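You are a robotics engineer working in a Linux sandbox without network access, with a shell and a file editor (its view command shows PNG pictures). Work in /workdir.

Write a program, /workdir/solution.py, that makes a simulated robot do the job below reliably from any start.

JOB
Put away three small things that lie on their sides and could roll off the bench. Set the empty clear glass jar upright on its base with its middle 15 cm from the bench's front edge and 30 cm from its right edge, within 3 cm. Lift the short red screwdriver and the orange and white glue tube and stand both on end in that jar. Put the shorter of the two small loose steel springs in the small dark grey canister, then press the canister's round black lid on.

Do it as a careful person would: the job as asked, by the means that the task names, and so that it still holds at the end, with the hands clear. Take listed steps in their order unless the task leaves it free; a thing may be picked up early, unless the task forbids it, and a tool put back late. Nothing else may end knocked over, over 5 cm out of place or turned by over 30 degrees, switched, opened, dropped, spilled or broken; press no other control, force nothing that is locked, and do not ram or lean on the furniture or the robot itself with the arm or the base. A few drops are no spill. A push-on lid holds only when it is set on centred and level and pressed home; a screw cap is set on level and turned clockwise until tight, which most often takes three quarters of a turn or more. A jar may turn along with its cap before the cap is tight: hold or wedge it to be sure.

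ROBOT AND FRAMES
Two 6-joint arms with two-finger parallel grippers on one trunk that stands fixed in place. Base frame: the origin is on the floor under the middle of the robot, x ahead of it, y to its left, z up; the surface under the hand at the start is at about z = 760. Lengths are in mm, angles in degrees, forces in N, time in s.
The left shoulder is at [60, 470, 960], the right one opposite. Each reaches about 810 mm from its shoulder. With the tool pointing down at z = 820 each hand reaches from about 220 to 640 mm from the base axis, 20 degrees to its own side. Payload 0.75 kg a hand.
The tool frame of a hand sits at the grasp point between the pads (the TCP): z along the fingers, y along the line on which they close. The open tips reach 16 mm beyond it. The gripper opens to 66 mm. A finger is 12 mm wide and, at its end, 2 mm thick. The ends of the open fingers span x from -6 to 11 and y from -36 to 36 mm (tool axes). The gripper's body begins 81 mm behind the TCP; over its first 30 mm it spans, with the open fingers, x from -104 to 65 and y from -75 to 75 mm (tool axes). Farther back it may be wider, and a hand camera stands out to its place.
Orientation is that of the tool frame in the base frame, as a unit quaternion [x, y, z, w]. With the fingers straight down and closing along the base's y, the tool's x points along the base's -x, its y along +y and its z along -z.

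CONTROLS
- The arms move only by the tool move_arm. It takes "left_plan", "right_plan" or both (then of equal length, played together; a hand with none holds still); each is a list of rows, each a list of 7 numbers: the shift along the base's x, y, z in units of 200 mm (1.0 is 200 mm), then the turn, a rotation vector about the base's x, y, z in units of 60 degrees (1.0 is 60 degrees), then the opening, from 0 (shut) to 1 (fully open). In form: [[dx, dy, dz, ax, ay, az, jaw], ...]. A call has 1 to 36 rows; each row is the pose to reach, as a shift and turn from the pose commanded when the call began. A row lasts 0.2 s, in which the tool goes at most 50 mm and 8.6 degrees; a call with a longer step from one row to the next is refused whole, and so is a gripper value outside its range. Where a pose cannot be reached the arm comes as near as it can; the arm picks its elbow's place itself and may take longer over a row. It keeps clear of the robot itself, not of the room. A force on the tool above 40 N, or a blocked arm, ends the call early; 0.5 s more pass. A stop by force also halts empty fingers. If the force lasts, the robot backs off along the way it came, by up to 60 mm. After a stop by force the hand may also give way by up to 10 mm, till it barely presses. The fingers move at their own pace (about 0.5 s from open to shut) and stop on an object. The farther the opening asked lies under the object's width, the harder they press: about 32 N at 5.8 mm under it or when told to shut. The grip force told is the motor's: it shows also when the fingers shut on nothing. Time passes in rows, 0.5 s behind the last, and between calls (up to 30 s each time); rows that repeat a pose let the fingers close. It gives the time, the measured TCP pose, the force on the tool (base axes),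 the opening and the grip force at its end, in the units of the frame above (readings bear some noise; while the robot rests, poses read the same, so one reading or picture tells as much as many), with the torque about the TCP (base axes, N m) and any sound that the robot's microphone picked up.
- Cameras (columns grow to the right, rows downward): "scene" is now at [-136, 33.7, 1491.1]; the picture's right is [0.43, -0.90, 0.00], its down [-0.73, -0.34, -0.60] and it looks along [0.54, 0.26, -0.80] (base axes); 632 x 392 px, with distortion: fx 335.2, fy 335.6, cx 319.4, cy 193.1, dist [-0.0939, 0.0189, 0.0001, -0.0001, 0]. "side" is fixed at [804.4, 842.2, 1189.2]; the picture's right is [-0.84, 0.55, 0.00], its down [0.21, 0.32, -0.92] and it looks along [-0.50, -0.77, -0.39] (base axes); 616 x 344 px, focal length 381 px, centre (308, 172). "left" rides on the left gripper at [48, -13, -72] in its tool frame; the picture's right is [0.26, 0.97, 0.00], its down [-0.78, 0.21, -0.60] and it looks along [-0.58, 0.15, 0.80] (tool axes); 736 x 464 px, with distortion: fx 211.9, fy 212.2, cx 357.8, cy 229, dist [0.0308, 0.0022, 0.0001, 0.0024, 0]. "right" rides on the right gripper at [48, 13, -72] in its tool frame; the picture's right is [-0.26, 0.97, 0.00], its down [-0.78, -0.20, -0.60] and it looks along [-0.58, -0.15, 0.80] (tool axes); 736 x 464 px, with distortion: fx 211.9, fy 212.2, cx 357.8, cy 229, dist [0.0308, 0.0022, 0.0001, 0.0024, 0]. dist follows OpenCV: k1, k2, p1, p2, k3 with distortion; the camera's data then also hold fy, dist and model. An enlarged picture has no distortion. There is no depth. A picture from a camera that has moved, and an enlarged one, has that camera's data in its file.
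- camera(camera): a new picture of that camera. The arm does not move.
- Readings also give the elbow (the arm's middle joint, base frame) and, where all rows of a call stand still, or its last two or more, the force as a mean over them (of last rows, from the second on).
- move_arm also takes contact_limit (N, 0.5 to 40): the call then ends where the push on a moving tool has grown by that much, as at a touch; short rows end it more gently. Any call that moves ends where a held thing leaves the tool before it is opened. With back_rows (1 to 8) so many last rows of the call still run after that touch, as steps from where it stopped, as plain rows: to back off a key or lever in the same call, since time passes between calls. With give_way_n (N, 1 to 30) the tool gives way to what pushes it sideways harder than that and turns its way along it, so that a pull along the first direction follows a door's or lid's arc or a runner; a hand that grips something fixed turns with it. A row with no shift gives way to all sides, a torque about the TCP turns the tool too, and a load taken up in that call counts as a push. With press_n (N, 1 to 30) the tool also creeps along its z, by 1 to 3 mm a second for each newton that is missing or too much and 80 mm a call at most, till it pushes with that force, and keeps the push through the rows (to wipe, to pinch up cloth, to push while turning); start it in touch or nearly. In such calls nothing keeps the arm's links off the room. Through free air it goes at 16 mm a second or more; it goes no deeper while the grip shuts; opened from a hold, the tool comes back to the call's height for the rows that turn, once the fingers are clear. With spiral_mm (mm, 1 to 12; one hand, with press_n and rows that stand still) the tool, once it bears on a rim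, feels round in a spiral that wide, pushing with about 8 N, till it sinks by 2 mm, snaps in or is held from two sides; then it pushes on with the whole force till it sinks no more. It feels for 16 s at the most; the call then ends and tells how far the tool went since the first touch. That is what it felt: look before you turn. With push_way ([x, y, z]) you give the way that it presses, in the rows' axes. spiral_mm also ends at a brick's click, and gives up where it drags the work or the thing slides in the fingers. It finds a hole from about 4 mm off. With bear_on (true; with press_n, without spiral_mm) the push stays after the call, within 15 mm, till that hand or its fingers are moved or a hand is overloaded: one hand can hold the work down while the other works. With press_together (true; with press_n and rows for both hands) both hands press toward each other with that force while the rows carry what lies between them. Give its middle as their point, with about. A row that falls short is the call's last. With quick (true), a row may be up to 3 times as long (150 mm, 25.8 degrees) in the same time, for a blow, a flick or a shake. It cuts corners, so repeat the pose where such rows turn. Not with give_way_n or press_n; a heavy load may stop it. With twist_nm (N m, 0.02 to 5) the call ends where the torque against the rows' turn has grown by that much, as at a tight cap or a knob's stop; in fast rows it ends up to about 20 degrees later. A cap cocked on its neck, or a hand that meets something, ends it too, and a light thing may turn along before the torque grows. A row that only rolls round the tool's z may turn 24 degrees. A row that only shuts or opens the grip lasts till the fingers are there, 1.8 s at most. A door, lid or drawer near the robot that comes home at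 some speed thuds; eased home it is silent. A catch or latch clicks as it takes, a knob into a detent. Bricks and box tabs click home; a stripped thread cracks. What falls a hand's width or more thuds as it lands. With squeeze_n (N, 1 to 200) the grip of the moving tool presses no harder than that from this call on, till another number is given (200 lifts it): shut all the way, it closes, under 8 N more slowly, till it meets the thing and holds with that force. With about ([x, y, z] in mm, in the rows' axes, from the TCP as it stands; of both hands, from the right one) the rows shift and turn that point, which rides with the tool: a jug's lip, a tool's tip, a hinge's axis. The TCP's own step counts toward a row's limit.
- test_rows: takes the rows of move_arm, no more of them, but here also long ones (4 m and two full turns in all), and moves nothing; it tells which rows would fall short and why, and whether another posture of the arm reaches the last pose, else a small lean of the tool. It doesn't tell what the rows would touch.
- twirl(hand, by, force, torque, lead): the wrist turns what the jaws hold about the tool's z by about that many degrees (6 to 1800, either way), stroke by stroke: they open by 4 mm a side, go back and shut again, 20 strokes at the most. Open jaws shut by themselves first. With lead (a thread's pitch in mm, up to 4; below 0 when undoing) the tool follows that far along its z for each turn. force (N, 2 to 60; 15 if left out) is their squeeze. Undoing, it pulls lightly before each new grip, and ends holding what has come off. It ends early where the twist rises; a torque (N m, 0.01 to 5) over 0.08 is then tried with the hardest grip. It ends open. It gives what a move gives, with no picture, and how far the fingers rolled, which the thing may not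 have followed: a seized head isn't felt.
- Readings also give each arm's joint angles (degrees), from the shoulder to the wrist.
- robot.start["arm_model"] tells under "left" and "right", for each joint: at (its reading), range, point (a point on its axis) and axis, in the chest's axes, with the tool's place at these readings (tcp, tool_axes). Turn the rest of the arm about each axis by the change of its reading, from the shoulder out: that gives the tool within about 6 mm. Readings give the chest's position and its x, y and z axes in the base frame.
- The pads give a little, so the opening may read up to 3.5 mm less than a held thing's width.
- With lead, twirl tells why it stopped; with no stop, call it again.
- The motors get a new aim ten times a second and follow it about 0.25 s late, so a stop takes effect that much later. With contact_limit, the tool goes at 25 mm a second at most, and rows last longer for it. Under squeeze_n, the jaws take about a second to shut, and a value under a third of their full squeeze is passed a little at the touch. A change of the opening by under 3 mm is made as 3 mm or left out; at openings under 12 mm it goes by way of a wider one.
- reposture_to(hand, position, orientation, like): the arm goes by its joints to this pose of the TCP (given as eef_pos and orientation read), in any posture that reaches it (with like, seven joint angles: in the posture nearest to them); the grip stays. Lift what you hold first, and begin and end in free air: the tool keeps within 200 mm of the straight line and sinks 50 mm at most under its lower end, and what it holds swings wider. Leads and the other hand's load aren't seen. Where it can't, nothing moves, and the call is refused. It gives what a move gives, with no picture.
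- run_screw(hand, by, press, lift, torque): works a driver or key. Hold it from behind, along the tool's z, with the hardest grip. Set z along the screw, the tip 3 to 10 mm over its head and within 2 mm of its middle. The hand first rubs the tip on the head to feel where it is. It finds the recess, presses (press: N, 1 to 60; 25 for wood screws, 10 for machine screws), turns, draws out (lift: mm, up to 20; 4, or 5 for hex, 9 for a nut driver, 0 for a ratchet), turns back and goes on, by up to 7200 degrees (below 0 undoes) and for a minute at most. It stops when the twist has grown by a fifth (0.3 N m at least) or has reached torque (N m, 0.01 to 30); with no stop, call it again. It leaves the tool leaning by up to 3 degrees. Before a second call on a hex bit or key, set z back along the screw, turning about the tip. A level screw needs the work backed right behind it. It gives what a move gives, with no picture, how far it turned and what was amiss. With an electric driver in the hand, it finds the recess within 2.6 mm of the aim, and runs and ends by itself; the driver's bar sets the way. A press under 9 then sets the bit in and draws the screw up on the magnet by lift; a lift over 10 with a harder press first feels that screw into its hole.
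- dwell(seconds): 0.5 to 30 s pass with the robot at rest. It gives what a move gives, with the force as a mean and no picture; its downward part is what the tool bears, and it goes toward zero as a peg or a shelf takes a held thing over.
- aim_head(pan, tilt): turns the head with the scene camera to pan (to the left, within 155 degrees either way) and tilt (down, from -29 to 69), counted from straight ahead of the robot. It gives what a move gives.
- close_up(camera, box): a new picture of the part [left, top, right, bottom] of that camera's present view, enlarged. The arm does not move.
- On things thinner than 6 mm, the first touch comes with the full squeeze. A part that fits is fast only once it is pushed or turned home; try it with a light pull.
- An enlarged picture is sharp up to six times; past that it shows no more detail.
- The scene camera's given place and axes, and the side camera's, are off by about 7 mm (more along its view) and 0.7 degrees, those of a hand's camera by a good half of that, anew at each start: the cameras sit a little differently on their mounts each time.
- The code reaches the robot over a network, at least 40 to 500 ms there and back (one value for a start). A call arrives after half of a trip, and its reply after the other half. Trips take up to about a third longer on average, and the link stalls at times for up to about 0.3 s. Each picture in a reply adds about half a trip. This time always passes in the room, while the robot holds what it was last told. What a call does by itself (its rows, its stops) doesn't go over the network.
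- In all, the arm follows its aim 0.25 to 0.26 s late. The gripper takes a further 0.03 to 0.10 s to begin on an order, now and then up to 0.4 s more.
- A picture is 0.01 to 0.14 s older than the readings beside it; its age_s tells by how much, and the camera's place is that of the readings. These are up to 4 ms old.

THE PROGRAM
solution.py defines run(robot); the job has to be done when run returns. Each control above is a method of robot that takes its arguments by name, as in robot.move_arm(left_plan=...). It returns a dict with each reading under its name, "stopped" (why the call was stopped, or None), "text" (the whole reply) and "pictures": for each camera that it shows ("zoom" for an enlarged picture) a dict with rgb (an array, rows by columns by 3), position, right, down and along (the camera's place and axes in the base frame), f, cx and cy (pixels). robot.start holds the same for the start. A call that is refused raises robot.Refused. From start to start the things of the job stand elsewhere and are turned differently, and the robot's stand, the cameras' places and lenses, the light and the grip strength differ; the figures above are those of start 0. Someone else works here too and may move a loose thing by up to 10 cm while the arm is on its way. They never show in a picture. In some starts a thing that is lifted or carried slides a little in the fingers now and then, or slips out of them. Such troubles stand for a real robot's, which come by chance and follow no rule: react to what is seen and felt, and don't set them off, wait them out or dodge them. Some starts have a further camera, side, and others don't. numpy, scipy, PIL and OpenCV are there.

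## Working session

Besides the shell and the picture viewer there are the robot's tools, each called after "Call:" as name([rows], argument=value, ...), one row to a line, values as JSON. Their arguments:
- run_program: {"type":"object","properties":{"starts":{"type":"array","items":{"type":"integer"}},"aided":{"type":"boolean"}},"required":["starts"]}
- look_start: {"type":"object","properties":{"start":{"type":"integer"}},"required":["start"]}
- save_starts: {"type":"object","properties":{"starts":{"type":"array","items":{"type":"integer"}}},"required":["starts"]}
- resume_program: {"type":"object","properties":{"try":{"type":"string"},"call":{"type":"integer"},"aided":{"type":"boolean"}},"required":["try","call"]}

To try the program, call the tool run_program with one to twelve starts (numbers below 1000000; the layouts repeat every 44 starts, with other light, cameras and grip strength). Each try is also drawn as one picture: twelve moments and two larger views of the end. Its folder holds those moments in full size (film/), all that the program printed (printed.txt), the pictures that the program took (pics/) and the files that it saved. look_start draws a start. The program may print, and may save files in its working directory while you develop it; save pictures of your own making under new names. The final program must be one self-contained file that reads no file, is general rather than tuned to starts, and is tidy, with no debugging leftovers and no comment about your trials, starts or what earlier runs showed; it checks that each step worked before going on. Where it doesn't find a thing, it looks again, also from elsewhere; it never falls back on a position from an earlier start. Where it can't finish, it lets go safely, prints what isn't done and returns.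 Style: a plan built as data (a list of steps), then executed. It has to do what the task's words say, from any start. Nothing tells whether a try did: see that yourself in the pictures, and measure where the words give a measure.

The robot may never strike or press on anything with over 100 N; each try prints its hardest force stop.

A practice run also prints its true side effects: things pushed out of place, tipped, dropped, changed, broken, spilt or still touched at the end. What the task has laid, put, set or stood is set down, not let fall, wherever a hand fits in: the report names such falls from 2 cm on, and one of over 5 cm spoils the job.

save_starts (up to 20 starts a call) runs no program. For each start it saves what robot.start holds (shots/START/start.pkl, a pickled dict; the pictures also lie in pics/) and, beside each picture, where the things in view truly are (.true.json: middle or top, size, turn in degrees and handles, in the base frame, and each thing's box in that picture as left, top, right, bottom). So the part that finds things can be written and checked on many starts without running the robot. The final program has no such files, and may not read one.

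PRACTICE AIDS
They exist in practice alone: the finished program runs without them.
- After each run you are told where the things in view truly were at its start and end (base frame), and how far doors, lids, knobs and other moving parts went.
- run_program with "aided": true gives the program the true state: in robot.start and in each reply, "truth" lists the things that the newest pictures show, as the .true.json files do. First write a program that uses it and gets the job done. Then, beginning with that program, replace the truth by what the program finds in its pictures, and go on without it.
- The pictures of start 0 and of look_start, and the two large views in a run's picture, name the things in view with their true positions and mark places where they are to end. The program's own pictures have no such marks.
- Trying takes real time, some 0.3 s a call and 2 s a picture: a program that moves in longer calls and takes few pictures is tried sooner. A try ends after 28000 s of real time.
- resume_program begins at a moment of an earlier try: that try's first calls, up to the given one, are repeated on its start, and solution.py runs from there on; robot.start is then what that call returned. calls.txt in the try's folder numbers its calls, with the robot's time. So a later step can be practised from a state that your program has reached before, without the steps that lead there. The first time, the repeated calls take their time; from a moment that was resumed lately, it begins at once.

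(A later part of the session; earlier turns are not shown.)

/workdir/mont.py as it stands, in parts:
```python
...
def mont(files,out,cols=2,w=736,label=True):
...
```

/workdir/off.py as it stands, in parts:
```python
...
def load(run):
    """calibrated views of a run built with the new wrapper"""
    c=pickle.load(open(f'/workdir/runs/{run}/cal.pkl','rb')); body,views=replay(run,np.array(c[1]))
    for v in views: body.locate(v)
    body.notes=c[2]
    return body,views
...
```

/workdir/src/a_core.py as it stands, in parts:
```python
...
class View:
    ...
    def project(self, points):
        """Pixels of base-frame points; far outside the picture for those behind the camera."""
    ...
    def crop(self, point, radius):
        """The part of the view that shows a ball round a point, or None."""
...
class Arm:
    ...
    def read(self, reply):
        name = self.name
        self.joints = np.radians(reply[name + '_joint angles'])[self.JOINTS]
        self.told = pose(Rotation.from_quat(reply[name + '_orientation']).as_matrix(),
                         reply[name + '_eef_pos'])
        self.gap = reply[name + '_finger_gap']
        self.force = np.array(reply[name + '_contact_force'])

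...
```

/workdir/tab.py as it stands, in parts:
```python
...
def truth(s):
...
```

```bash
cd /workdir && cat devwrap.py build.py off.py lg.py mont.py exp8.py dry.py; ls runs; ls runs/018_start44 | head -30
```

```text
import pickle as _pk, traceback as _tb, time as _time
np.set_printoptions(precision=1,suppress=True,linewidth=200)
class _Rec:
    def __init__(s,r): s._r=r; s.start=r.start; s.Refused=r.Refused; s._log=[]; s.truth={}; s._see(r.start); s.notes=[]
    def _see(s,rep):
        for t in rep.get('truth') or []: s.truth[t['name']]=t
    def __getattr__(s,n):
        def f(**k):
            rep=getattr(s._r,n)(**k); s._see(rep); keep={a:b for a,b in rep.items() if a not in('text','pictures')}
            if 'heard' in rep.get('text','') or rep.get('stopped'): keep['text']=rep['text']
            keep['pictures']={c:{**p,'rgb':cv2.imencode('.png',p['rgb'])[1]} for c,p in rep.get('pictures',{}).items()}
            s._log.append((n,k,keep)); return rep
        return f
_run=run; _BODY=[]; _init=Body.__init__
def _init2(s,r): _init(s,r); _BODY.append(s)
Body.__init__=_init2
def _key(st): return str((st['left_eef_pos'],st['left_joint angles'],round(st['pictures']['scene']['f'],1)))
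def _numbers(b): L,R=b.arms.values(); return np.r_[L.offsets,b.mounts['left'],R.offsets,b.mounts['right'],b.mounts['scene']]
def cached(body):
    x=_CAL.get(_key(body.robot.start))
    if x is None: return False
    x=np.array(x)
    for name,at in {'left':0,'right':14,'scene':20}.items():
        body.mounts[name]=x[at+8:at+14].copy()
        if name in body.arms: body.arms[name].offsets=x[at:at+8].copy()
    return True
def run(robot):
    r=_Rec(robot); t=_time.time()
    try: _run(r)
    finally:
        _pk.dump((robot.start,r._log),open('log.pkl','wb')); print('real s',round(_time.time()-t))
        if _BODY: _pk.dump((_key(robot.start),_numbers(_BODY[0]).tolist(),r.notes),open('cal.pkl','wb'))
_NAMES={'screwdriver':'short screwdriver'}
def _true(s,thing):
    t=s.body.robot.truth.get(_NAMES.get(thing.name,thing.name))
    return t and f"{np.array(t['centre']).round(1).tolist()} tilt {t.get('tilt')}"
def _off(s,thing,m,a):
    t=s.body.robot.truth.get(_NAMES.get(thing.name,thing.name))
    return t and f"{(m-t['centre']).round(1).tolist()} tilt {np.degrees(np.arccos(min(abs(a[2]),1))):.0f}/{t.get('tilt')}"
def _note(s,*a):
    r=s.body.robot
    if len(a)>4 and isinstance(a[-3],Thing):
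        views,thing,m,ax=a[-4:]; a=a[:-4]; ims=[]
        for v in views:
            im=np.ascontiguousarray(np.where(v.free[...,None]>0,v.rgb,v.rgb//2+[0,0,40]).astype(np.uint8)[...,::-1]); P,_,sh=thing.outline(m[None],ax[None],v.place)
            for p,ok in zip(v.project(P[0][sh[0]]),v.sees(P[0][sh[0]])): cv2.circle(im,tuple(np.int32(np.clip(p,-9000,9000)*8).tolist()),16,(0,255,255) if ok else (255,0,255),-1,cv2.LINE_AA,3)
            cv2.imwrite(f'fit_{len(r._log):03d}_{v.camera}.jpg',im)
    line=f'{len(r._log)} '+' '.join(str(x) for x in a if not (isinstance(x,tuple) and any(isinstance(y,np.ndarray) for y in x))).replace('np.float64','')
    r.notes.append(line); open('notes.txt','a').write(line+'\n')
Hands.note=_note; Hands.true=_true; Hands.off=_off
def _angles(s,t):
    y=t[:3,1]; h=heading_of(y)-90; f=flat(h)
    return f"h{(h+180)%360-180:.0f} p{np.degrees(np.arctan2(t[:3,2]@f,-t[2,2])):.0f} r{np.degrees(np.arcsin(y[2])):.0f}"
Hands.angles=_angles
import glob,pickle,sys,re
s=''.join(open(f).read() for f in sorted(glob.glob('/workdir/src/*.py')))
if sys.argv[1:]==['final']:
    s=''.join(l for l in s.splitlines(True) if not l.rstrip().endswith('#dev'))
else:
    s+=''.join(open(f).read() for f in sys.argv[1:])+open('/workdir/devwrap.py').read()+'_CAL={}\n'
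open('/workdir/solution.py','w').write(s); compile(s,'s','exec')
import pickle,glob,json,sys,time,cv2,numpy as np
from mont import mont
np.set_printoptions(precision=1,suppress=True,linewidth=200)
for f in sorted(glob.glob('/workdir/src/*.py')): exec(compile(open(f).read(),f,'exec'))
def loadlog(run):
    st,log=pickle.load(open(glob.glob(f'/workdir/runs/{run}/log.pkl')[0] if not run.endswith('/') else run+'log.pkl','rb'))
    for n,k,rep in log:
        for p in rep.get('pictures',{}).values(): p['rgb']=cv2.imdecode(p['rgb'],1)
    return st,log
class Fake:
    def __init__(s,st): s.start=st
def oldviews(run,start):
    st=pickle.load(open(f'shots/{start}/start.pkl','rb')); body=Body(Fake(st)); views=[]
    for f in sorted(glob.glob(f'runs/{run}/pics/*.json')):
        n=f.split('/')[-1][:-5]; c=n[4:]
        if n.startswith('000') or c=='scene': continue
        p=json.load(open(f)); p['rgb']=cv2.imread(f[:-4]+'png')[...,::-1]
        if c=='zoom': views.append(body.finish(p,'scene')); continue
        a=body.arms[c]; a.read(st); M=inverse(a.told)@View(st['pictures'][c],c).told
        T=View(p,c).told@inverse(M); a.joints=a.posture(T,-20); a.told=T; a.gap=66
        views.append(body.finish(p,c))
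    return body,views
def replay(run,x=None):
    """body + list of (call index, view) for every picture of a logged run"""
    st,log=loadlog(run); body=Body(Fake(st)); views=[]
    if x is not None: setnum(body,x)
    for i,(n,k,rep) in enumerate(log):
        if 'left_eef_pos' in rep:
            for a in body.arms.values(): a.read(rep)
        for c,p in rep.get('pictures',{}).items():
            if k['camera']=='side': continue
            v=body.finish(p,k['camera']); v.zoom=c=='zoom'; v.index=i; v.truth={t['name']:t for t in rep.get('truth') or []}
            if v.joints is not None: v.tool_told=body.arms[v.camera].told; v.gap=body.arms[v.camera].gap
            views.append(v)
    return body,views
def old006(run):
    L=pickle.load(open(f'runs/{run}/log.pkl','rb')); st=L[-1][2]; body=Body(Fake(st)); views=[]
    for tag,rd,rep in L[:-1]:
        for a in body.arms.values(): a.read(rd)
        h='left' if tag=='L' else 'right'; views.append(body.finish(rep['pictures'][h],h))
    return body,views
WORK=[('left',pose(facing(0),[582,403,775])),('left',pose(facing(-50,-30),[360,100,830])),('left',pose(facing(-50),[290,20,820])),('right',pose(facing(50),[320,-110,775])),('right',pose(facing(60),[290,20,820])),('right',pose(facing(60,30),[360,100,820]))]
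def setnum(body,x):
    for name,at in {'left':0,'right':14,'scene':20}.items():
        body.mounts[name]=x[at+8:at+14].copy()
        if name in body.arms: body.arms[name].offsets=x[at:at+8].copy()
def workposes(body,x):
    out=[]
    for h,T in WORK:
        setnum(body,x*0); q=body.arms[h].posture(T); setnum(body,x); out.append(body.arms[h].correction(q)@T)
    return out
def compare(body,x,ref):
    A,B=workposes(body,x),workposes(body,ref); d=[difference(a,b) for a,b in zip(A,B)]
    return 'pos '+str(np.array([np.linalg.norm(s) for s,_ in d]))+' z '+str(np.array([s[2] for s,_ in d]))+' rot '+str(np.array([np.degrees(np.linalg.norm(t)) for _,t in d]).round(2).tolist())+' mount '+str((x-ref)[11:14])+str((x-ref)[25:28])
def load(run):
    """calibrated views of a run built with the new wrapper"""
    c=pickle.load(open(f'/workdir/runs/{run}/cal.pkl','rb')); body,views=replay(run,np.array(c[1]))
    for v in views: body.locate(v)
    body.notes=c[2]
    return body,views
def draw(v,lines,scale=1,col=(0,255,255)):
    im=cv2.resize(v.rgb[...,::-1],None,fx=scale,fy=scale,interpolation=cv2.INTER_CUBIC) if isinstance(v,View) else v
    for P in lines:
        P=np.array(P,float); P=np.concatenate([np.linspace(a,b,12) for a,b in zip(P[:-1],P[1:])])
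        cv2.polylines(im,[np.int32(np.clip((v.project(P)+.5)*scale-.5,-9000,9000)*8)],False,col,1,cv2.LINE_AA,3)
    cv2.putText(im,f'{getattr(v,"index","")} {v.camera}',(3,14),0,0.5,(0,255,255),1)
    return im
def circle(c,r,z=None):
    a=np.linspace(0,2*np.pi,25); return np.c_[c[0]+r*np.cos(a),c[1]+r*np.sin(a),a*0+(c[2] if z is None else z)]
def whiten(views):
    g=plane_grid((240,640),(-140,420),TABLE,6)
    for v in views:
        p=v.sample(v.rgb,g)[v.sees(g)].astype(float)
        p=p[p.min(1)>0.6*p.max(1)] if len(p) else p
        v.gain=200/np.median(p[p.sum(1)>=np.percentile(p.sum(1),50)],0) if len(p)>20 else np.ones(3)
def dots(v,thing,m,a,im=None,scale=1):
    im=draw(v,[],scale) if im is None else im
    P,_,sh=thing.outline(m[None],a[None],v.place)
    for p in (v.project(P[0][sh[0]])+.5)*scale-.5: cv2.circle(im,tuple(np.int32(np.clip(p,-9000,9000)*8).tolist()),12,(0,255,255),-1,cv2.LINE_AA,3)
    return im
import pickle,sys,numpy as np
np.set_printoptions(precision=1,suppress=True,linewidth=220)
st,log=pickle.load(open(f'/workdir/runs/{sys.argv[1]}/log.pkl','rb')); h=sys.argv[2]; names=sys.argv[5:]
for i in range(int(sys.argv[3]),min(int(sys.argv[4]),len(log))):
    n,k,r=log[i]; tr={t['name']:t for t in r.get('truth') or []}
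    s=f'{i} {n[:8]} '+str({a:(len(b) if 'plan' in a else b) for a,b in k.items() if a!='box'})
    if h+'_eef_pos' in r: s+=f" t{r['t']} {r[h+'_eef_pos']} F{r[h+'_contact_force']} gap {r[h+'_finger_gap']} {r[h+'_finger_force']}"
    if r.get('stopped'): s+=' STOP '+r['stopped']
    if 'text' in r: s+=' '+' '.join(l for l in r['text'].split('\n') if 'heard' in l)
    for x in names:
        if x in tr: s+=f" |{x[:8]} {[int(c) for c in tr[x]['centre']]} {tr[x].get('tilt')}"
    print(s)
import sys,cv2,numpy as np
def mont(files,out,cols=2,w=736,label=True):
    ims=[]
    for f in files:
        im=cv2.imread(f) if isinstance(f,str) else f
        im=cv2.resize(im,(w,int(im.shape[0]*w/im.shape[1])),interpolation=cv2.INTER_AREA if im.shape[1]>w else cv2.INTER_CUBIC)
        if label and isinstance(f,str): cv2.putText(im,f.split('/')[-1][:-4],(3,14),0,0.5,(0,255,255),1)
        ims.append(im)
    h=max(i.shape[0] for i in ims)
    ims=[np.pad(i,((0,h-i.shape[0]),(0,0),(0,0))) for i in ims]
    while len(ims)%cols: ims.append(ims[0]*0)
    cv2.imwrite(out,np.vstack([np.hstack(ims[i:i+cols]) for i in range(0,len(ims),cols)]))
if __name__=='__main__':
    mont(sys.argv[4:],sys.argv[1],int(sys.argv[2]),int(sys.argv[3]))

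def _lid(self):
    lid, canister = self.things['lid'], self.things['canister']
    rng=np.random.default_rng(int(abs(self.body.robot.start['left_eef_pos'][0])*10))
    def state(tag,*a): self.note(tag,*a,'lid',self.true(lid),'can',self.true(canister),self.body.sounds)
    for d in (3.5,2.5,1.5,0,0,0):
        arm=self.pick_lid()
        def choose():
            tools = [arm.load.upright(self.heading(arm, canister.middle) + turn, canister.at(canister.length)) for turn in range(-60, 61, 15)]
            return self.easiest([(angle_between(tool, arm.pose) / 15, [(arm, tool)], tool) for tool in tools],'reach the canister', 200)
        if arm.pose[2,3]<TABLE+110: self.rise(arm,TABLE+110-arm.pose[2,3])
        tool = self.bring_over(arm, canister, choose)
        way=flat(rng.uniform(0,360))*d; tool=shifted(tool,way)
        self.settle(arm, shifted(tool, UP * 14), 1.5)
        self.settle(arm, shifted(tool, UP * 5), 0.7)
        self.body.zoom(arm.name, canister.at(49), 35)
        state('before',way[:2])
        self.body.sounds=''
        self.touch_down(arm, tool, 3.5)
        state('downed',(lid.middle-canister.middle))
        self.release(arm,14); state('released')
        self.rise(arm,60)
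        lid.base=TABLE+47.5; lid.middle[2]=lid.base+3.5; lid.axis=UP
        arm=self.look_from_above(canister,100)
        self.refit(lid,arm)
        self.body.zoom('scene', canister.at(40), 45)
        state('seen',(lid.middle-canister.middle)[:2])
        self.body.jaws(arm,0)
        options=[]
        for pitch,turn in itertools.product(range(0,41,5),(0,-30,30)):
            R=facing(self.heading(arm,lid.middle)+turn,pitch); t=pose(R,lid.at(7)-R@(PADS+[5.5*min(pitch/5,1),0,0]))
            options.append((pitch/3+abs(turn)/10,[(arm,t)],t))
        t=self.easiest(options,'press')
        self.bring(arm,shifted(t,UP*30)); self.settle(arm,shifted(t,UP*7),1.2)
        self.body.go(arm,t,stride=5,free=False)
        for f in (5,10,15,22):
            self.body.press(arm,f); state('  press',f,(apply(arm.pose,PADS)-apply(t,PADS)),arm.force)
            if 'snap' in self.body.sounds: break
        self.rise(arm,60); self.body.jaws(arm,50)
        self.refit(lid,self.look_from_above(canister,100))
        state('after')
        if 'snap' in self.body.sounds: return
        canister.known=True
def run(robot):
    job=Job(robot); job.look_over_bench()
    try: _lid(job)
    except Trouble as t: job.note('TROUBLE',t)
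# kinematic dry run: ideal robot, things where the layout has them
exec(open('off.py').read())
exec(open('devwrap.py').read().split('def _angles')[1].join(['def _angles','']))
from tab import truth
s=int(sys.argv[1]); body,views=load(f'014_start{s}'); V=[v for v in views if v.index<76 and (v.zoom or v.camera!='scene')]; B=Bench(V); T0=truth(s)
N={'jar':'glass jar','canister':'canister','lid':'canister lid','screwdriver':'short screwdriver','tube':'glue tube','spring':'short spring'}
sh=np.array(T0['workbench end']['top'])-[300,0,760]; B.forget(np.array(T0["canister"]["centre"]),35); B.forget(np.array(T0["glass jar"]["centre"]),49); B.forget(sh+[320,-110,760],36)
class Dry(Job):
    def note(s,*a):
        if a[0] not in ('  settle','down','grip','after','before','pressed','held','touch',''): out.append(' '.join(str(x) for x in a).replace('np.float64','')[:170])
    def true(s,t): return ''
    def refit(s,*a): return True
    def inspect(s,*a): pass
    def look_into(s,v,t,a):
        if v.name=='canister': s.look_from_above(v,90); t.middle=v.at(18)
        t.vessel=v
    def grip(s,arm,thing,w,f,**k): arm.gap=w; arm.load=Load(thing,arm.pose)
def go(arm,*targets,stride=40,**k):
    path=body.route(arm,targets,stride); arm.told,arm.joints=path[-1]
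    for t,j in path:
        if arm.room(j)<10: out.append(f'!! room {arm.name} {np.degrees(j).round()}'); break
def jaws(arm,g,**k): arm.gap=g
def press(*a,**k): body.sounds='snap'
body.call=lambda *a,**k:None; body.go=go; body.jaws=jaws; body.zoom=lambda *a:None; body.press=press; body.reply={'text':'','stopped':None}
def setup(lay):
    T=truth(lay)
    J=Dry(Fake(body.robot.start)); J.body=body; J.arms=list(body.arms.values()); J.bench=B
    for a in J.arms: a.load=None; go(a,PARK[a.name])
    for n,hd,c in (('jar',0,None),('canister',0,None),('lid',0,[320,-110]),('screwdriver',7,[584,402]),('tube',-68,[587,441]),('spring',21,[586,304])):
        c=T[N[n]]['centre'][:2] if c is None else c+sh[:2]; t=J.things[n]; t.middle,t.axis=t.resting(c[0],c[1],np.radians(hd)); t.known=True
    return J
if __name__=='__main__':
  for lay in map(int,sys.argv[2:] or [s]):
    out=[]; t=time.time(); J=setup(lay)
    try:
        for a in J.arms: J.feel_bench(a)
        for st in PLAN[1:]: t1=time.time(); st.action(J,*st.details); out.append(f'== {st.what} {st.done(J,*st.details)} {time.time()-t1:.0f}s')
        J.finish()
    except Trouble as e: out.append('TROUBLE '+str(e))
    print(lay,round(time.time()-t),'s:','\n'.join(out))
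004_start0
005_start0
006_start10
006_start3
007_start3
008_start3
009_start3
009_start7
010_start10
010_start3
011_start10
011_start3
012_start11
012_start3
013_start3
014_start0
014_start10
014_start2
014_start24
014_start29
014_start36
014_start4
014_start7
015_start0
015_start24
015_start36
015_start7
016_start0
016_start11
016_start24
016_start36
016_start4
016_start7
017_start0
017_start11
017_start24
017_start36
017_start4
017_start7
018_start44
018_start46
018_start48
018_start51
018_start54
018_start68
018_start73
018_start80
019_start44
019_start46
019_start54
019_start80
020_start44
020_start54
021_start48
021_start51
021_start54
021_start68
021_start73
021_start80
cal.pkl
calls.txt
film
film.png
fit_091_left.jpg
fit_102_left.jpg
fit_105_left.jpg
fit_108_left.jpg
fit_123_left.jpg
fit_123_right.jpg
fit_123_scene.jpg
fit_127_left.jpg
fit_127_right.jpg
fit_127_scene.jpg
fit_134_left.jpg
fit_134_right.jpg
fit_134_scene.jpg
fit_138_right.jpg
fit_138_scene.jpg
fit_139_right.jpg
fit_148_right.jpg
fit_148_scene.jpg
fit_152_left.jpg
fit_155_left.jpg
fit_171_right.jpg
fit_177_right.jpg
fit_185_right.jpg
fit_187_right.jpg
fit_202_left.jpg
fit_202_right.jpg
```

```bash
cd /workdir && cat runs/018_start51/notes.txt | grep -v settle | cut -c1-230; echo; cat runs/018_start46/notes.txt | grep -v settle | grep -n -E "on end|held|after|reach into|==" | cut -c1-230
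```

```text
0 == look over the bench
76 spot glass jar [([446.0, 1.0], 0.64), ([398.0, 447.0], 0.38), ([279.0, 255.0], 0.36)] [441.0, -4.0, 792.0] tilt 0
76 spot canister [([298.0, 139.0], 0.63), ([393.0, 463.0], 0.29), ([323.0, -59.0], 0.29)] [294.0, 136.0, 784.0] tilt 0
76 spot canister lid [([326.0, -58.0], 0.76), ([551.0, 451.0], 0.41), ([506.0, 227.0], 0.37)] [320.0, -60.0, 763.0] tilt 0
76 spot screwdriver [([582.0, 459.0], 0.46), ([446.0, 523.0], 0.27), ([554.0, 457.0], 0.25)] [582.0, 453.0, 770.0] tilt 83
76 spot glue tube [([583.0, 498.0], 0.42), ([591.0, 481.0], 0.21), ([579.0, 515.0], 0.17)] [585.0, 489.0, 767.0] tilt 90
76 touch the bench cost 1.4 [('left', 'h-50 p0 r0', 29, 32)]
80 touch left -0.1 [ 2.2 -3.4 10.1]
81 touch the bench cost 11.0 [('right', 'h64 p15 r0', 27, 49)]
86 touch right 2.2 [-2.3 -4.4  9.8]
87 spot glass jar [([446.0, 1.0], 0.64), ([398.0, 446.0], 0.39), ([278.0, 259.0], 0.38)] [441.0, -4.0, 792.0] tilt 0
87 spot canister [([298.0, 140.0], 0.64), ([393.0, 462.0], 0.29), ([326.0, -59.0], 0.28)] [294.0, 136.0, 784.0] tilt 0
87 spot canister lid [([326.0, -57.0], 0.76), ([551.0, 451.0], 0.41), ([547.0, 52.0], 0.39)] [320.0, -60.0, 763.0] tilt 0
87 spot screwdriver [([582.0, 459.0], 0.47), ([446.0, 523.0], 0.26), ([555.0, 458.0], 0.26)] [582.0, 453.0, 770.0] tilt 83
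87 spot glue tube [([583.0, 498.0], 0.43), ([590.0, 481.0], 0.21), ([578.0, 515.0], 0.18)] [585.0, 489.0, 767.0] tilt 90
87 == set the jar at its place
87 carry the jar cost 7.5 [('left', 'h-51 p30 r0', 28, 34), ('left', 'h-45 p30 r0', 43, 29)]
91 refit glass jar 0.5 by [ 1.5 -0.9  0. ] vs truth [6.5, 3.9, 0.5] tilt 0/0
94 grip glass jar gap 4.5 of 4 33.0 force [-3.   4.4  4.3]
94 find a way for the jar cost 4.2 [('left', 'h-51 p30 r0', 30, 76), ('left', 'h-48 p30 r0', 43, 69), ('left', 'h-45 p30 r0', 44, 37)]
98 down [-0.4  0.2  0. ] [-0.4 -2.5  7.8] 
102 refit glass jar 0.48 by [ 0.2 -0.9 -0.7] vs truth [5.1, 3.2, 0.5] tilt 0/0
102 == stand the screwdriver in the jar
102 take the screwdriver cost 40 False
102 take the screwdriver cost 4.0 [('left', 'h9 p5 r-7', 28, 19)]
102 reach into the glass jar cost 20.0 [('left', 'h-45 p12 r0', 51, 52)]
102 take the screwdriver cost 40 False
102 take the screwdriver cost 4.0 [('left', 'h9 p5 r-7', 28, 19)]
105 refit screwdriver 0.44 by [-0.5 -0.   0. ] vs truth [-0.5, 6.0, 0.2] tilt 84/83
107 refit screwdriver 0.4 by [-0.2 -0.3  0. ] vs truth [-0.7, 5.7, 0.2] tilt 84/83
111 down [-0.3 -0.6  1.7] [ 6.5 -0.4  5.9] 
112 grip screwdriver gap 20.1 of 19.6 33.3 force [-14.    0.7   5.8]
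113 set the screwdriver down cost 14.7 [('left', 'h64 p5 r-10', 29, 49), ('right', 'h64 p10 r0', 25, 53)]
118 down [0.1 1.4 0.3] [-5.6  9.3  7. ] 
121 take the screwdriver cost 1.5 [('right', 'h64 p20 r0', 30, 39)]
125 refit screwdriver 0.35 by [-0.4 -1.9  0. ] vs truth [5.6, 1.7, 0.2] tilt 84/83
127 refit screwdriver 0.31 by [-0.5  0.7  0. ] vs truth [5.1, 2.4, 0.2] tilt 84/83
130 down [-0.6 -1.8 -1.5] [-1.  -0.8  5.3] 
131 grip screwdriver gap 20.4 of 19.6 33.0 force [-2.9 -5.4  5.3]
132 pass the screwdriver on cost 1.0 [('right', 'h90 p64 r0', 41, 37), ('left', 'h-90 p64 r0', 41, 74)]
138 inspect screwdriver 0.26 [-2.4  1.  -0.8] 0.9 gap 20.4 vs truth [5.2, 3.7, 0.6] tilt 53/126
142 inspect screwdriver 0.26 [-2.5 -0.7  0.7] 1.4 gap 20.4 vs truth [5.5, 1.3, 0.6] tilt 54/126
147 grip screwdriver gap 3.9 of 5.4 32.6 force [ 3.2 -2.2 -0.8]
152 inspect screwdriver 0.26 [-0.1 -1.5 -0.4] 2.6 gap 3.9 vs truth [6.0, 2.7, 0.3] tilt 52/126
152 reach into the glass jar cost 2.2 [('left', 'h-45 p15 r0', 52, 47)]
152 look at the glass jar cost 9.0 [('left', 'h-45 p15 r0', 57, 128)]
156 inspect screwdriver 0.22 [ 0.5  0.8 -0.3] -2.2 gap 3.9 vs truth [5.5, 2.0, -0.5] tilt 3/177
157 refit glass jar 0.63 by [-0.8  0.4  0. ] vs truth [4.3, 3.7, 0.5] tilt 0/0
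157 reach into the glass jar cost 0.1 [('left', 'h-45 p13 r0', 51, 51)]
163 down [ 0.8 -0.3 -0.4] [ 2.6 -2.1  7.7] 
164 held [362.0, 158.0, 811.0] tilt 180 vessel [369.0, 150.0, 792.0] tilt 0
169 on end screwdriver 0.24 vs truth [7.2, 2.3, 1.9] tilt 17/180
169 after [362.0, 158.0, 811.0] tilt 180 vessel [369.0, 150.0, 792.0] tilt 0
169 == stand the glue tube in the jar
169 take the glue tube cost 40 False
169 take the glue tube cost 10.4 [('left', 'h-66 p0 r14', 31, 16)]
169 reach into the glass jar cost 57.4 [('left', 'h-110 p12 r0', 42, 26)]
169 take the glue tube cost 40 False
169 take the glue tube cost 10.4 [('left', 'h-66 p0 r14', 31, 16)]
172 refit glue tube 0.51 by [ 0.6 -0.6  0. ] vs truth [-1.4, 8.4, 0.5] tilt 90/90
174 refit glue tube 0.5 by [ 0.2 -0.1  0. ] vs truth [-1.2, 8.3, 0.5] tilt 90/90
178 down [ 0.9 -0.2  0.3] [ 4.6 -0.2  8.5] 
179 grip glue tube gap 13.5 of 15.0 19.9 force [-3.7  0.9  6. ]
180 set the glue tube down cost 14.0 [('left', 'h64 p0 r-10', 30, 44), ('right', 'h64 p10 r0', 25, 53)]
184 down [-0.3 -0.5 -0.1] [ 2.1 -5.5  6.1] 
187 take the glue tube cost 1.3 [('right', 'h64 p15 r0', 29, 51)]
191 refit glue tube 0.49 by [-3.6  0.1  0. ] vs truth [4.2, 0.7, 0.5] tilt 90/90
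193 refit glue tube 0.46 by [-0.4  0.3  0. ] vs truth [3.8, 1.0, 0.5] tilt 90/90
197 down [-0.   0.2  0.8] [ 2.6  5.1 11.7] 
198 grip glue tube gap 12.9 of 15.0 19.4 force [ 2.5  2.7 10.6]
199 pass the glue tube on cost 1.0 [('right', 'h90 p59 r0', 42, 40), ('left', 'h-90 p59 r0', 43, 73)]
205 inspect glue tube 0.33 [-4.3 -0.9 -0.3] 1.7 gap 12.9 vs truth [4.3, -0.7, -1.0] tilt 49/132
210 inspect glue tube 0.35 [-0.8  0.9 -0. ] -0.3 gap 12.9 vs truth [4.3, 0.3, -1.2] tilt 48/132
212 grip glue tube gap 12.9 of 15.0 19.0 force [-5.1  7.4  1.4]
217 inspect glue tube 0.36 [-0.4  0.1 -0.3] -0.9 gap 12.9 vs truth [4.2, -0.8, -1.2] tilt 49/132
217 reach into the glass jar cost 39.1 [('left', 'h-100 p11 r0', 43, 22)]
217 look at the glass jar cost 3.5 [('left', 'h-100 p11 r0', 53, 128)]
221 inspect glue tube 0.36 [ 1.1 -0.9  1.2] 2.6 gap 12.9 vs truth [4.5, 2.8, -3.0] tilt 2/179
222 refit glass jar 0.63 by [-0.4 -0.1  0. ] vs truth [5.0, 2.6, 0.5] tilt 0/0
222 reach into the glass jar cost 37.4 [('left', 'h-100 p14 r0', 43, 24)]
230 down [0.5 0.  0.5] [ 3.2 -2.6  6.9] 
231 held [367.0, 136.0, 795.0] tilt 179 vessel [369.0, 150.0, 792.0] tilt 0
236 on end glue tube 0.16 vs truth [4.4, 3.7, -2.1] tilt 2/180
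236 after [368.0, 135.0, 795.0] tilt 180 vessel [369.0, 150.0, 792.0] tilt 0
236 == put the short spring in the canister
236 spot short spring [([586.0, 360.0], 0.5), ([477.0, 478.0], 0.41), ([584.0, 551.0], 0.4)] [586.0, 354.0, 764.0] tilt 90
236 look at the short spring cost 4.8 [('left', 'h-12 p0 r0', 29, 107)]
238 refit short spring 0.4 by [1.9 0.3 0. ] vs truth [2.0, 5.8, 0.3] tilt 90/90
238   twin 0.34
238 take the short spring cost 40 False
238 take the short spring cost 11.3 [('left', 'h23 p5 r0', 23, 16)]
238 reach into the canister cost 20.0 [('left', 'h-54 p12 r0', 48, 34)]
238 take the short spring cost 40 False
238 take the short spring cost 11.3 [('left', 'h23 p5 r0', 23, 16)]
241 refit short spring 0.37 by [0.7 0.4 0. ] vs truth [2.7, 6.2, 0.3] tilt 90/90
241   twin 0.35
243 refit short spring 0.33 by [-0.9  1.1  0. ] vs truth [1.8, 7.3, 0.3] tilt 90/90
243   twin 0.33
244 look round cost 3.0 [('left', 'h-12 p20 r0', 47, 161)]
246 look round cost 2.2 [('left', 'h-12 p0 r0', 45, 159)]
248 look round cost 2.3 [('left', 'h-12 p0 r0', 32, 113)]
250 look round cost 4.6 [('left', 'h-12 p20 r0', 30, 104)]
252 look round cost 4.2 [('left', 'h-12 p20 r0', 41, 161)]
254 look round cost 2.3 [('left', 'h-12 p0 r0', 44, 167)]
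256 look round cost 2.6 [('left', 'h-12 p0 r0', 48, 162)]
259 spot short spring [([477.0, 477.0], 0.43), ([586.0, 359.0], 0.38), ([463.0, 470.0], 0.38)] [586.0, 354.0, 764.0] tilt 90
259 look at the short spring cost 0.9 [('left', 'h1 p0 r0', 46, 111)]
261 refit short spring 0.18 by [27.7  6.   0. ] vs truth [-81.3, 129.2, 0.3] tilt 90/90
261 look at the short spring cost 3.9 [('left', 'h-12 p0 r0', 29, 107)]
263 refit short spring 0.4 by [1.8 0.7 0. ] vs truth [1.6, 5.9, 0.3] tilt 90/90
263   twin 0.33
263 take the short spring cost 12.5 [('left', 'h-158 p-5 r0', 22, 22)]
266 refit short spring 0.41 by [-1.1 -0.9  0. ] vs truth [0.5, 5.0, 0.3] tilt 90/90
266   twin 0.33
269 refit short spring 0.43 by [0.5 0.3 0. ] vs truth [1.0, 5.3, 0.3] tilt 90/90
269   twin 0.35
275 down [-0.9  0.9 -0.3] [10.9 -2.8 12.7] 
276 grip short spring gap 6.9 of 8.6 26.1 force [-7.7  0.9  7.2]
277 set the short spring down cost 13.3 [('left', 'h64 p-5 r0', 27, 26), ('right', 'h64 p10 r0', 25, 53)]
282 down [ 0.4 -1.2  1. ] [ 2.6 -6.4  5.5] 
285 take the short spring cost 4.6 [('right', 'h64 p10 r0', 26, 54)]
289 refit short spring 0.41 by [-1.4  0.1  0. ] vs truth [5.2, 4.0, 0.3] tilt 90/90
289   twin 0.33
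291 refit short spring 0.41 by [0.5 0.1 0. ] vs truth [5.7, 4.1, 0.3] tilt 90/90
291   twin 0.37
296 down [-0.7 -0.8  1.1] [-4.4 -7.4  8.7] 
297 grip short spring gap 7.2 of 8.6 14.4 force [-4.7 -8.   9.6]
298 pass the short spring on cost 0.8 [('right', 'h90 p56 r0', 41, 28), ('left', 'h-90 p56 r0', 52, 92)]
304 inspect short spring 0.29 [-1.7 -1.5 -1. ] -1.8 gap 7.2 vs truth [4.5, 4.5, 1.2] tilt 43/45
308 inspect short spring 0.31 [ 0.  -0.3  0. ] -0.0 gap 7.2 vs truth [4.5, 4.3, 0.4] tilt 43/45
310 grip short spring gap 7.2 of 8.6 14.3 force [-7.3  8.1 -0.1]
315 inspect short spring 0.36 [-1.   1.8 -0.8] 1.5 gap 7.2 vs truth [5.2, 2.9, 0.3] tilt 41/45
315 reach into the canister cost 1.8 [('left', 'h-54 p14 r0', 46, 33)]
315 look at the canister cost 2.5 [('left', 'h-54 p14 r0', 54, 63)]
319 inspect short spring 0.41 [ 1.1 -0.6 -0.2] 2.9 gap 7.2 vs truth [5.5, 1.6, 0.7] tilt 2/4
320 refit canister 0.35 by [-0.4 -2.5  0. ] vs truth [3.5, 1.0, 0.5] tilt 0/0
320 reach into the canister cost 0.1 [('left', 'h-55 p17 r0', 44, 35)]
325 down [-0.3  0.5 -0.6] [ 2.6 -3.4  6.6] 
326 held [293.0, 136.0, 797.0] tilt 6 vessel [293.0, 136.0, 784.0] tilt 0
330 look at the canister cost 0.9 [('left', 'h-55 p0 r0', 44, 63)]
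332 refit canister 0.59 by [0.3 1.6 0. ] vs truth [4.9, 2.6, 0.5] tilt 0/0
333 glint 1.47
333 after [293.0, 135.0, 777.0] tilt 0 vessel [293.0, 136.0, 784.0] tilt 0
333 == press the lid on the canister
333 bring the lid to the canister cost 14.7 [('left', 'h-63 p25 r0', 24, 51), ('left', 'h-54 p25 r0', 38, 29)]
336 refit canister lid 0.7 by [1.1 0.5 0. ] vs truth [7.3, 3.1, 0.5] tilt 0/0
338 refit canister lid 0.68 by [0. 0. 0.] vs truth [7.3, 3.1, 0.5] tilt 0/0
341 down [ 2.2 -1.  -0.3] [-4.1 10.   4.4] 
342 grip canister lid gap 33.9 of 35.4 32.6 force [-1.7  2.5  4.9]
343 reach the canister cost 0.4 [('left', 'h-69 p25 r0', 39, 22)]
343 look at the canister cost 6.8 [('left', 'h-69 p25 r0', 44, 43)]
346 inspect canister lid 0.75 [-0.2  0.2  0. ] 0.0 gap 33.9 vs truth [4.8, 2.6, 0.8] tilt 0/0
347 refit canister 0.36 by [ 0.6 -0.2  0. ] vs truth [5.5, 2.5, 0.5] tilt 0/0
347 reach the canister cost 0.0 [('left', 'h-69 p25 r0', 39, 22)]
353 before [294.0, 136.0, 815.0] tilt 0 vessel [293.0, 136.0, 784.0] tilt 0
354 down [-0.3  0.4 -2.3] [ 0.8 -0.1  7.7] 
355 pressed snap stopped in row 14 (left hand): it sank and bears again, or is held from two sides; the commanded pose is now the measured one [ 2.7 -2.9 -3.8] [296.0, 132.0, 808.0] tilt 1 vessel [296.0, 133.0, 784.0] tilt 1
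357 after [297.0, 133.0, 809.0] tilt 0 vessel [297.0, 133.0, 784.0] tilt 0
357 == look over the result
357 look at the canister lid cost 0.8 [('left', 'h-54 p0 r0', 46, 100)]
359 refit canister lid 0.64 by [-0.1  0.1  0.2] vs truth [4.5, 2.2, -0.2] tilt 0/0
359 look at the glass jar cost 0.9 [('left', 'h-45 p0 r0', 41, 122)]
361 refit glass jar 0.59 by [0.1 0.7 0. ] vs truth [5.1, 3.3, 0.5] tilt 0/0
364 on end screwdriver 0.27 vs truth [5.3, 3.9, 1.6] tilt 9/180
367 on end glue tube 0.15 vs truth [4.2, 3.0, -2.1] tilt 2/180

1:0 == look over the bench
16:87 == set the jar at its place
23:103 == stand the screwdriver in the jar
26:103 reach into the glass jar cost 15.4 [('right', 'h59 p39 r0', 25, 58)]
38:132 reach into the glass jar cost 4.6 [('right', 'h59 p44 r0', 26, 56)]
42:137 reach into the glass jar cost 3.1 [('right', 'h59 p43 r0', 26, 55)]
44:142 held [404.0, 93.0, 811.0] tilt 179 vessel [408.0, 99.0, 792.0] tilt 0
45:147 on end screwdriver 0.23 vs truth [2.5, 0.6, 1.9] tilt 15/180
46:147 after [404.0, 93.0, 811.0] tilt 180 vessel [408.0, 99.0, 792.0] tilt 0
47:147 == stand the glue tube in the jar
50:147 reach into the glass jar cost 59.6 [('left', 'h-140 p12 r0', 30, 31)]
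69:200 reach into the glass jar cost 41.7 [('left', 'h-120 p12 r0', 31, 27)]
73:205 reach into the glass jar cost 40.1 [('left', 'h-120 p15 r0', 32, 27)]
76:217 == stand the glue tube in the jar
77:217 reach into the glass jar cost 40.1 [('left', 'h-120 p15 r0', 32, 27)]
81:221 reach into the glass jar cost 42.7 [('left', 'h20 p34 r0', 32, 27)]
85:225 reach into the glass jar cost 38.5 [('left', 'h20 p31 r0', 33, 24)]
87:231 held [422.0, 105.0, 805.0] tilt 157 vessel [410.0, 111.0, 792.0] tilt 0
88:236 on end glue tube 0.25 vs truth [-4.9, -4.6, 0.4] tilt 21/147
89:236 after [427.0, 96.0, 793.0] tilt 147 vessel [413.0, 103.0, 792.0] tilt 0
90:236 == put the short spring in the canister
97:238 reach into the canister cost 20.0 [('right', 'h59 p12 r0', 44, 60)]
111:270 reach into the canister cost 1.4 [('right', 'h59 p26 r0', 49, 59)]
115:275 reach into the canister cost 0.0 [('right', 'h59 p27 r0', 48, 59)]
117:284 held [295.0, -72.0, 795.0] tilt 3 vessel [293.0, -75.0, 785.0] tilt 0
121:291 after [296.0, -72.0, 777.0] tilt 0 vessel [293.0, -76.0, 784.0] tilt 0
122:291 == press the lid on the canister
135:314 pressed snap stopped in row 7 (right hand): it sank and bears again, or is held from two sides; the commanded pose is now the measured one [ 0.9  0.4 -1.7] [294.0, -75.0, 809.0] tilt 2 vessel [294.0, -75.0, 785.0] tilt 2
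136:316 after [294.0, -76.0, 809.0] tilt 0 vessel [294.0, -76.0, 784.0] tilt 0
137:316 == look over the result
142:324 on end screwdriver 0.3 vs truth [1.7, 0.8, 2.6] tilt 37/144
143:327 on end glue tube 0.21 vs truth [-6.2, -6.2, -0.5] tilt 31/147
```

View /workdir/runs/018_start51/film.png

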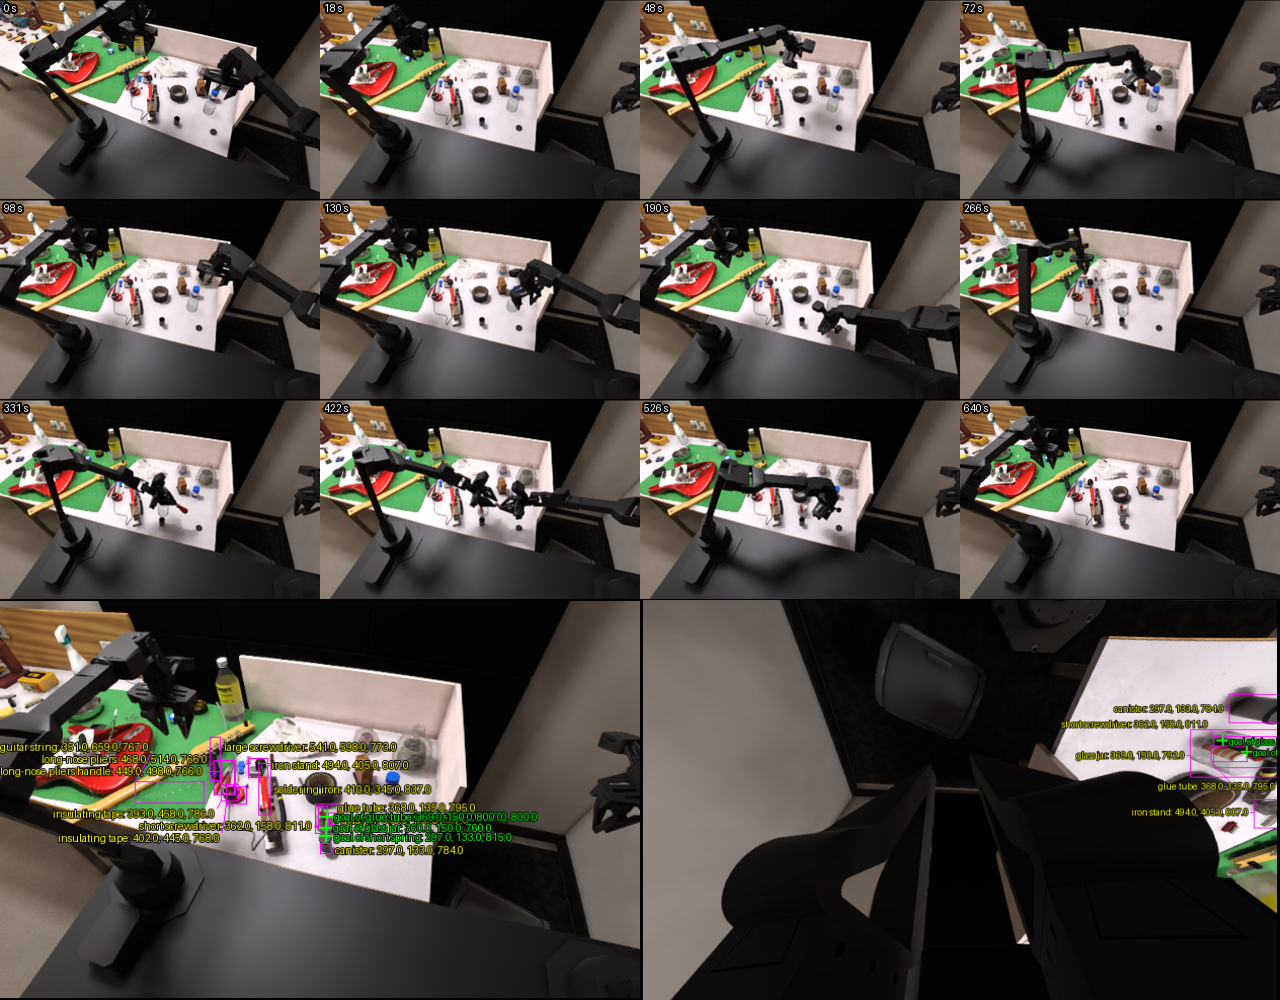

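```bash
cd /workdir && export OMP_NUM_THREADS=1 && cat > t27.py <<'E'
exec(open('off.py').read())
out=[]
for run in sorted(glob.glob('runs/018_start*')):
    run=run[5:]
    body,views=load(run)
    for v in views:
        t=v.truth
        if not v.zoom or 'glass jar' not in t or 'short screwdriver' not in t: continue
        j=np.array(t['glass jar']['centre'],float); s=np.array(t['short screwdriver']['centre'],float)
        if np.linalg.norm((j-s)[:2])>30 or s[2]>815: continue
        c=v.project(j); 
        if not ((c>0.2*v.size)&(c<0.8*v.size)).all(): continue
        out.append((run,v))
        g=t.get('glue tube')
        print(len(out)-1,run,v.index,v.camera,j,s,t['short screwdriver']['tilt'],g and (g['centre'],g['tilt']))
pickle.dump(out,open('v/injar.pkl','wb'))
E
python3 t27.py; python3 - <<'E'
import pickle
st,log=pickle.load(open('/workdir/runs/018_start51/log.pkl','rb'))
for t in log[168][2]['truth']:
    if t['name'] in('short screwdriver','glass jar'): print(t)
E
```

```text
0 018_start44 142 right [359.  99. 792.] [354.  91. 811.] 179 ([585.0, 441.0, 767.0], 90)
1 018_start44 146 right [359.  99. 792.] [354.  92. 811.] 180 ([585.0, 441.0, 767.0], 90)
2 018_start44 147 scene [359.  99. 792.] [354.  92. 811.] 180 ([585.0, 441.0, 767.0], 90)
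3 018_start44 224 left [359.  99. 792.] [354.  92. 811.] 180 ([345.0, 100.0, 915.0], 178)
4 018_start44 236 left [354. 104. 792.] [368. 108. 810.] 153 ([344.0, 98.0, 934.0], 175)
5 018_start44 240 left [354. 104. 792.] [368. 108. 810.] 153 ([350.0, 120.0, 917.0], 179)
6 018_start44 244 left [354. 104. 792.] [368. 108. 810.] 153 ([348.0, 145.0, 918.0], 161)
7 018_start46 141 right [408.  99. 792.] [404.  93. 811.] 179 ([635.0, 439.0, 767.0], 90)
8 018_start46 146 scene [408.  99. 792.] [404.  93. 811.] 180 ([635.0, 439.0, 767.0], 90)
9 018_start46 204 left [408.  99. 792.] [404.  93. 811.] 180 ([401.0, 90.0, 914.0], 177)
10 018_start46 220 left [412. 105. 792.] [419. 117. 811.] 180 ([408.0, 103.0, 913.0], 163)
11 018_start46 223 scene [412. 105. 792.] [419. 117. 811.] 180 ([371.0, 89.0, 913.0], 175)
12 018_start46 224 left [412. 105. 792.] [419. 117. 811.] 180 ([371.0, 89.0, 913.0], 175)
13 018_start46 230 left [410. 111. 792.] [398. 118. 808.] 147 ([422.0, 105.0, 805.0], 157)
14 018_start46 235 scene [413. 103. 792.] [401. 107. 807.] 144 ([427.0, 96.0, 793.0], 147)
15 018_start46 320 left [413. 103. 792.] [401. 107. 807.] 144 ([427.0, 96.0, 793.0], 147)
16 018_start46 322 left [413. 103. 792.] [401. 107. 807.] 144 ([427.0, 96.0, 793.0], 147)
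17 018_start46 323 scene [413. 103. 792.] [401. 107. 807.] 144 ([427.0, 96.0, 793.0], 147)
18 018_start46 325 left [413. 103. 792.] [401. 107. 807.] 144 ([427.0, 96.0, 793.0], 147)
19 018_start46 326 scene [413. 103. 792.] [401. 107. 807.] 144 ([427.0, 96.0, 793.0], 147)
20 018_start48 143 right [410. 100. 792.] [404.  92. 811.] 177 ([634.0, 441.0, 767.0], 90)
21 018_start48 148 scene [410. 100. 792.] [406.  93. 811.] 180 ([634.0, 441.0, 767.0], 90)
22 018_start48 208 left [410. 100. 792.] [406.  93. 811.] 180 ([400.0, 87.0, 913.0], 177)
23 018_start48 222 left [412. 105. 792.] [421. 116. 811.] 180 ([402.0, 89.0, 936.0], 153)
24 018_start48 226 left [412. 105. 792.] [421. 116. 811.] 180 ([406.0, 116.0, 932.0], 154)
25 018_start48 232 left [412. 105. 792.] [427. 112. 812.] 172 ([405.0, 116.0, 817.0], 153)
26 018_start48 236 left [413. 112. 792.] [427. 112. 810.] 156 ([399.0, 117.0, 793.0], 148)
27 018_start48 237 scene [413. 112. 792.] [427. 112. 810.] 156 ([399.0, 117.0, 793.0], 148)
28 018_start48 352 left [413. 112. 792.] [427. 112. 810.] 156 ([399.0, 117.0, 793.0], 148)
29 018_start48 354 left [413. 112. 792.] [427. 112. 810.] 156 ([399.0, 117.0, 793.0], 148)
30 018_start48 355 scene [413. 112. 792.] [427. 112. 810.] 156 ([399.0, 117.0, 793.0], 148)
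31 018_start48 357 left [413. 112. 792.] [427. 112. 810.] 156 ([399.0, 117.0, 793.0], 148)
32 018_start48 358 scene [413. 112. 792.] [427. 112. 810.] 156 ([399.0, 117.0, 793.0], 148)
33 018_start51 163 left [369. 150. 792.] [362. 158. 811.] 180 ([585.0, 489.0, 767.0], 90)
34 018_start51 167 left [369. 150. 792.] [362. 158. 811.] 180 ([585.0, 489.0, 767.0], 90)
35 018_start51 168 scene [369. 150. 792.] [362. 158. 811.] 180 ([585.0, 489.0, 767.0], 90)
36 018_start51 204 scene [369. 150. 792.] [362. 158. 811.] 180 ([322.0, 62.0, 916.0], 132)
37 018_start51 209 scene [369. 150. 792.] [362. 158. 811.] 180 ([322.0, 61.0, 915.0], 132)
38 018_start51 216 scene [369. 150. 792.] [362. 158. 811.] 180 ([322.0, 61.0, 915.0], 132)
39 018_start51 221 left [369. 150. 792.] [362. 158. 811.] 180 ([369.0, 136.0, 917.0], 179)
40 018_start51 230 left [369. 150. 792.] [363. 158. 811.] 179 ([367.0, 136.0, 795.0], 179)
41 018_start51 234 left [369. 150. 792.] [362. 158. 811.] 180 ([368.0, 135.0, 795.0], 180)
42 018_start51 235 scene [369. 150. 792.] [362. 158. 811.] 180 ([368.0, 135.0, 795.0], 180)
43 018_start51 318 scene [369. 150. 792.] [362. 158. 811.] 180 ([368.0, 135.0, 795.0], 180)
44 018_start51 345 scene [369. 150. 792.] [362. 158. 811.] 180 ([368.0, 135.0, 795.0], 180)
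45 018_start51 360 left [369. 150. 792.] [362. 158. 811.] 180 ([368.0, 135.0, 795.0], 180)
46 018_start51 362 left [369. 150. 792.] [362. 158. 811.] 180 ([368.0, 135.0, 795.0], 180)
47 018_start51 363 scene [369. 150. 792.] [362. 158. 811.] 180 ([368.0, 135.0, 795.0], 180)
48 018_start51 365 left [369. 150. 792.] [362. 158. 811.] 180 ([368.0, 135.0, 795.0], 180)
49 018_start51 366 scene [369. 150. 792.] [362. 158. 811.] 180 ([368.0, 135.0, 795.0], 180)
50 018_start68 174 right [417.  95. 792.] [412.  89. 812.] 177 ([634.0, 441.0, 767.0], 90)
51 018_start68 179 scene [417.  95. 792.] [412.  91. 811.] 180 ([634.0, 441.0, 767.0], 90)
52 018_start68 233 left [417.  95. 792.] [412.  91. 811.] 180 ([413.0, 74.0, 915.0], 179)
53 018_start68 239 left [416.  95. 793.] [401. 102. 812.] 167 ([417.0, 92.0, 813.0], 121)
54 018_start68 243 left [416.  95. 792.] [406. 105. 811.] 162 ([423.0, 90.0, 789.0], 132)
55 018_start68 244 scene [416.  95. 792.] [406. 105. 811.] 162 ([423.0, 90.0, 789.0], 132)
56 018_start68 312 left [416.  95. 792.] [406. 105. 811.] 162 ([423.0, 90.0, 789.0], 132)
57 018_start68 313 scene [416.  95. 792.] [406. 105. 811.] 162 ([423.0, 90.0, 789.0], 132)
58 018_start68 342 scene [416.  95. 792.] [406. 105. 811.] 162 ([423.0, 90.0, 789.0], 132)
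59 018_start68 361 left [416.  95. 792.] [406. 105. 811.] 162 ([423.0, 90.0, 789.0], 132)
60 018_start68 363 left [416.  95. 792.] [406. 105. 811.] 162 ([423.0, 90.0, 789.0], 132)
61 018_start68 364 scene [416.  95. 792.] [406. 105. 811.] 162 ([423.0, 90.0, 789.0], 132)
62 018_start68 366 left [416.  95. 792.] [406. 105. 811.] 162 ([423.0, 90.0, 789.0], 132)
63 018_start68 367 scene [416.  95. 792.] [406. 105. 811.] 162 ([423.0, 90.0, 789.0], 132)
64 018_start80 168 left [359. 150. 792.] [349. 158. 813.] 178 ([585.0, 489.0, 767.0], 90)
65 018_start80 172 left [359. 150. 792.] [349. 159. 811.] 180 ([585.0, 489.0, 767.0], 90)
66 018_start80 173 scene [359. 150. 792.] [349. 159. 811.] 180 ([585.0, 489.0, 767.0], 90)
67 018_start80 225 left [359. 150. 792.] [349. 159. 811.] 180 ([361.0, 130.0, 912.0], 179)
68 018_start80 230 left [359. 150. 792.] [349. 159. 811.] 180 ([356.0, 138.0, 797.0], 179)
69 018_start80 234 left [355. 145. 792.] [346. 155. 811.] 180 ([351.0, 133.0, 795.0], 180)
70 018_start80 235 scene [355. 145. 792.] [346. 155. 811.] 180 ([351.0, 133.0, 795.0], 180)
71 018_start80 329 scene [355. 145. 792.] [346. 155. 811.] 180 ([351.0, 133.0, 795.0], 180)
{'name': 'glass jar', 'centre': [369.0, 150.0, 792.0], 'size': [62.0, 62.0, 65.0], 'yaw': 178.0, 'tilt': 0, 'foot_top_z': [760.0, 825.0]}
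{'name': 'short screwdriver', 'centre': [362.0, 158.0, 811.0], 'size': [27.0, 27.0, 94.0], 'yaw': 111.0, 'tilt': 180, 'foot_top_z': [764.0, 858.0]}
```

```bash
cd /workdir && export OMP_NUM_THREADS=1 && cat > t28.py <<'E'
exec(open('off.py').read())
out=pickle.load(open('v/injar.pkl','rb'))
ims=[]
for k in map(int,sys.argv[1:]):
    run,v=out[k]; j=np.array(v.truth['glass jar']['centre'],float)
    c=v.crop(j+[0,0,10],40); c.index=k
    s=300/max(c.size); im=cv2.resize(c.rgb[...,::-1],None,fx=s,fy=s,interpolation=cv2.INTER_AREA if s<1 else cv2.INTER_CUBIC)
    im=np.pad(im,((0,300-im.shape[0]),(0,300-im.shape[1]),(0,0))); cv2.putText(im,f'{k} {v.camera}',(3,14),0,0.5,(0,255,255),1); ims.append(im)
mont(ims,'v/m.png',5,300)
E
python3 t28.py 1 2 3 4 9 8 15 17 22 26 34 35 39 41 42 45 46 52 54 55 59 65 67 69 70
```

```text
(no output)
```

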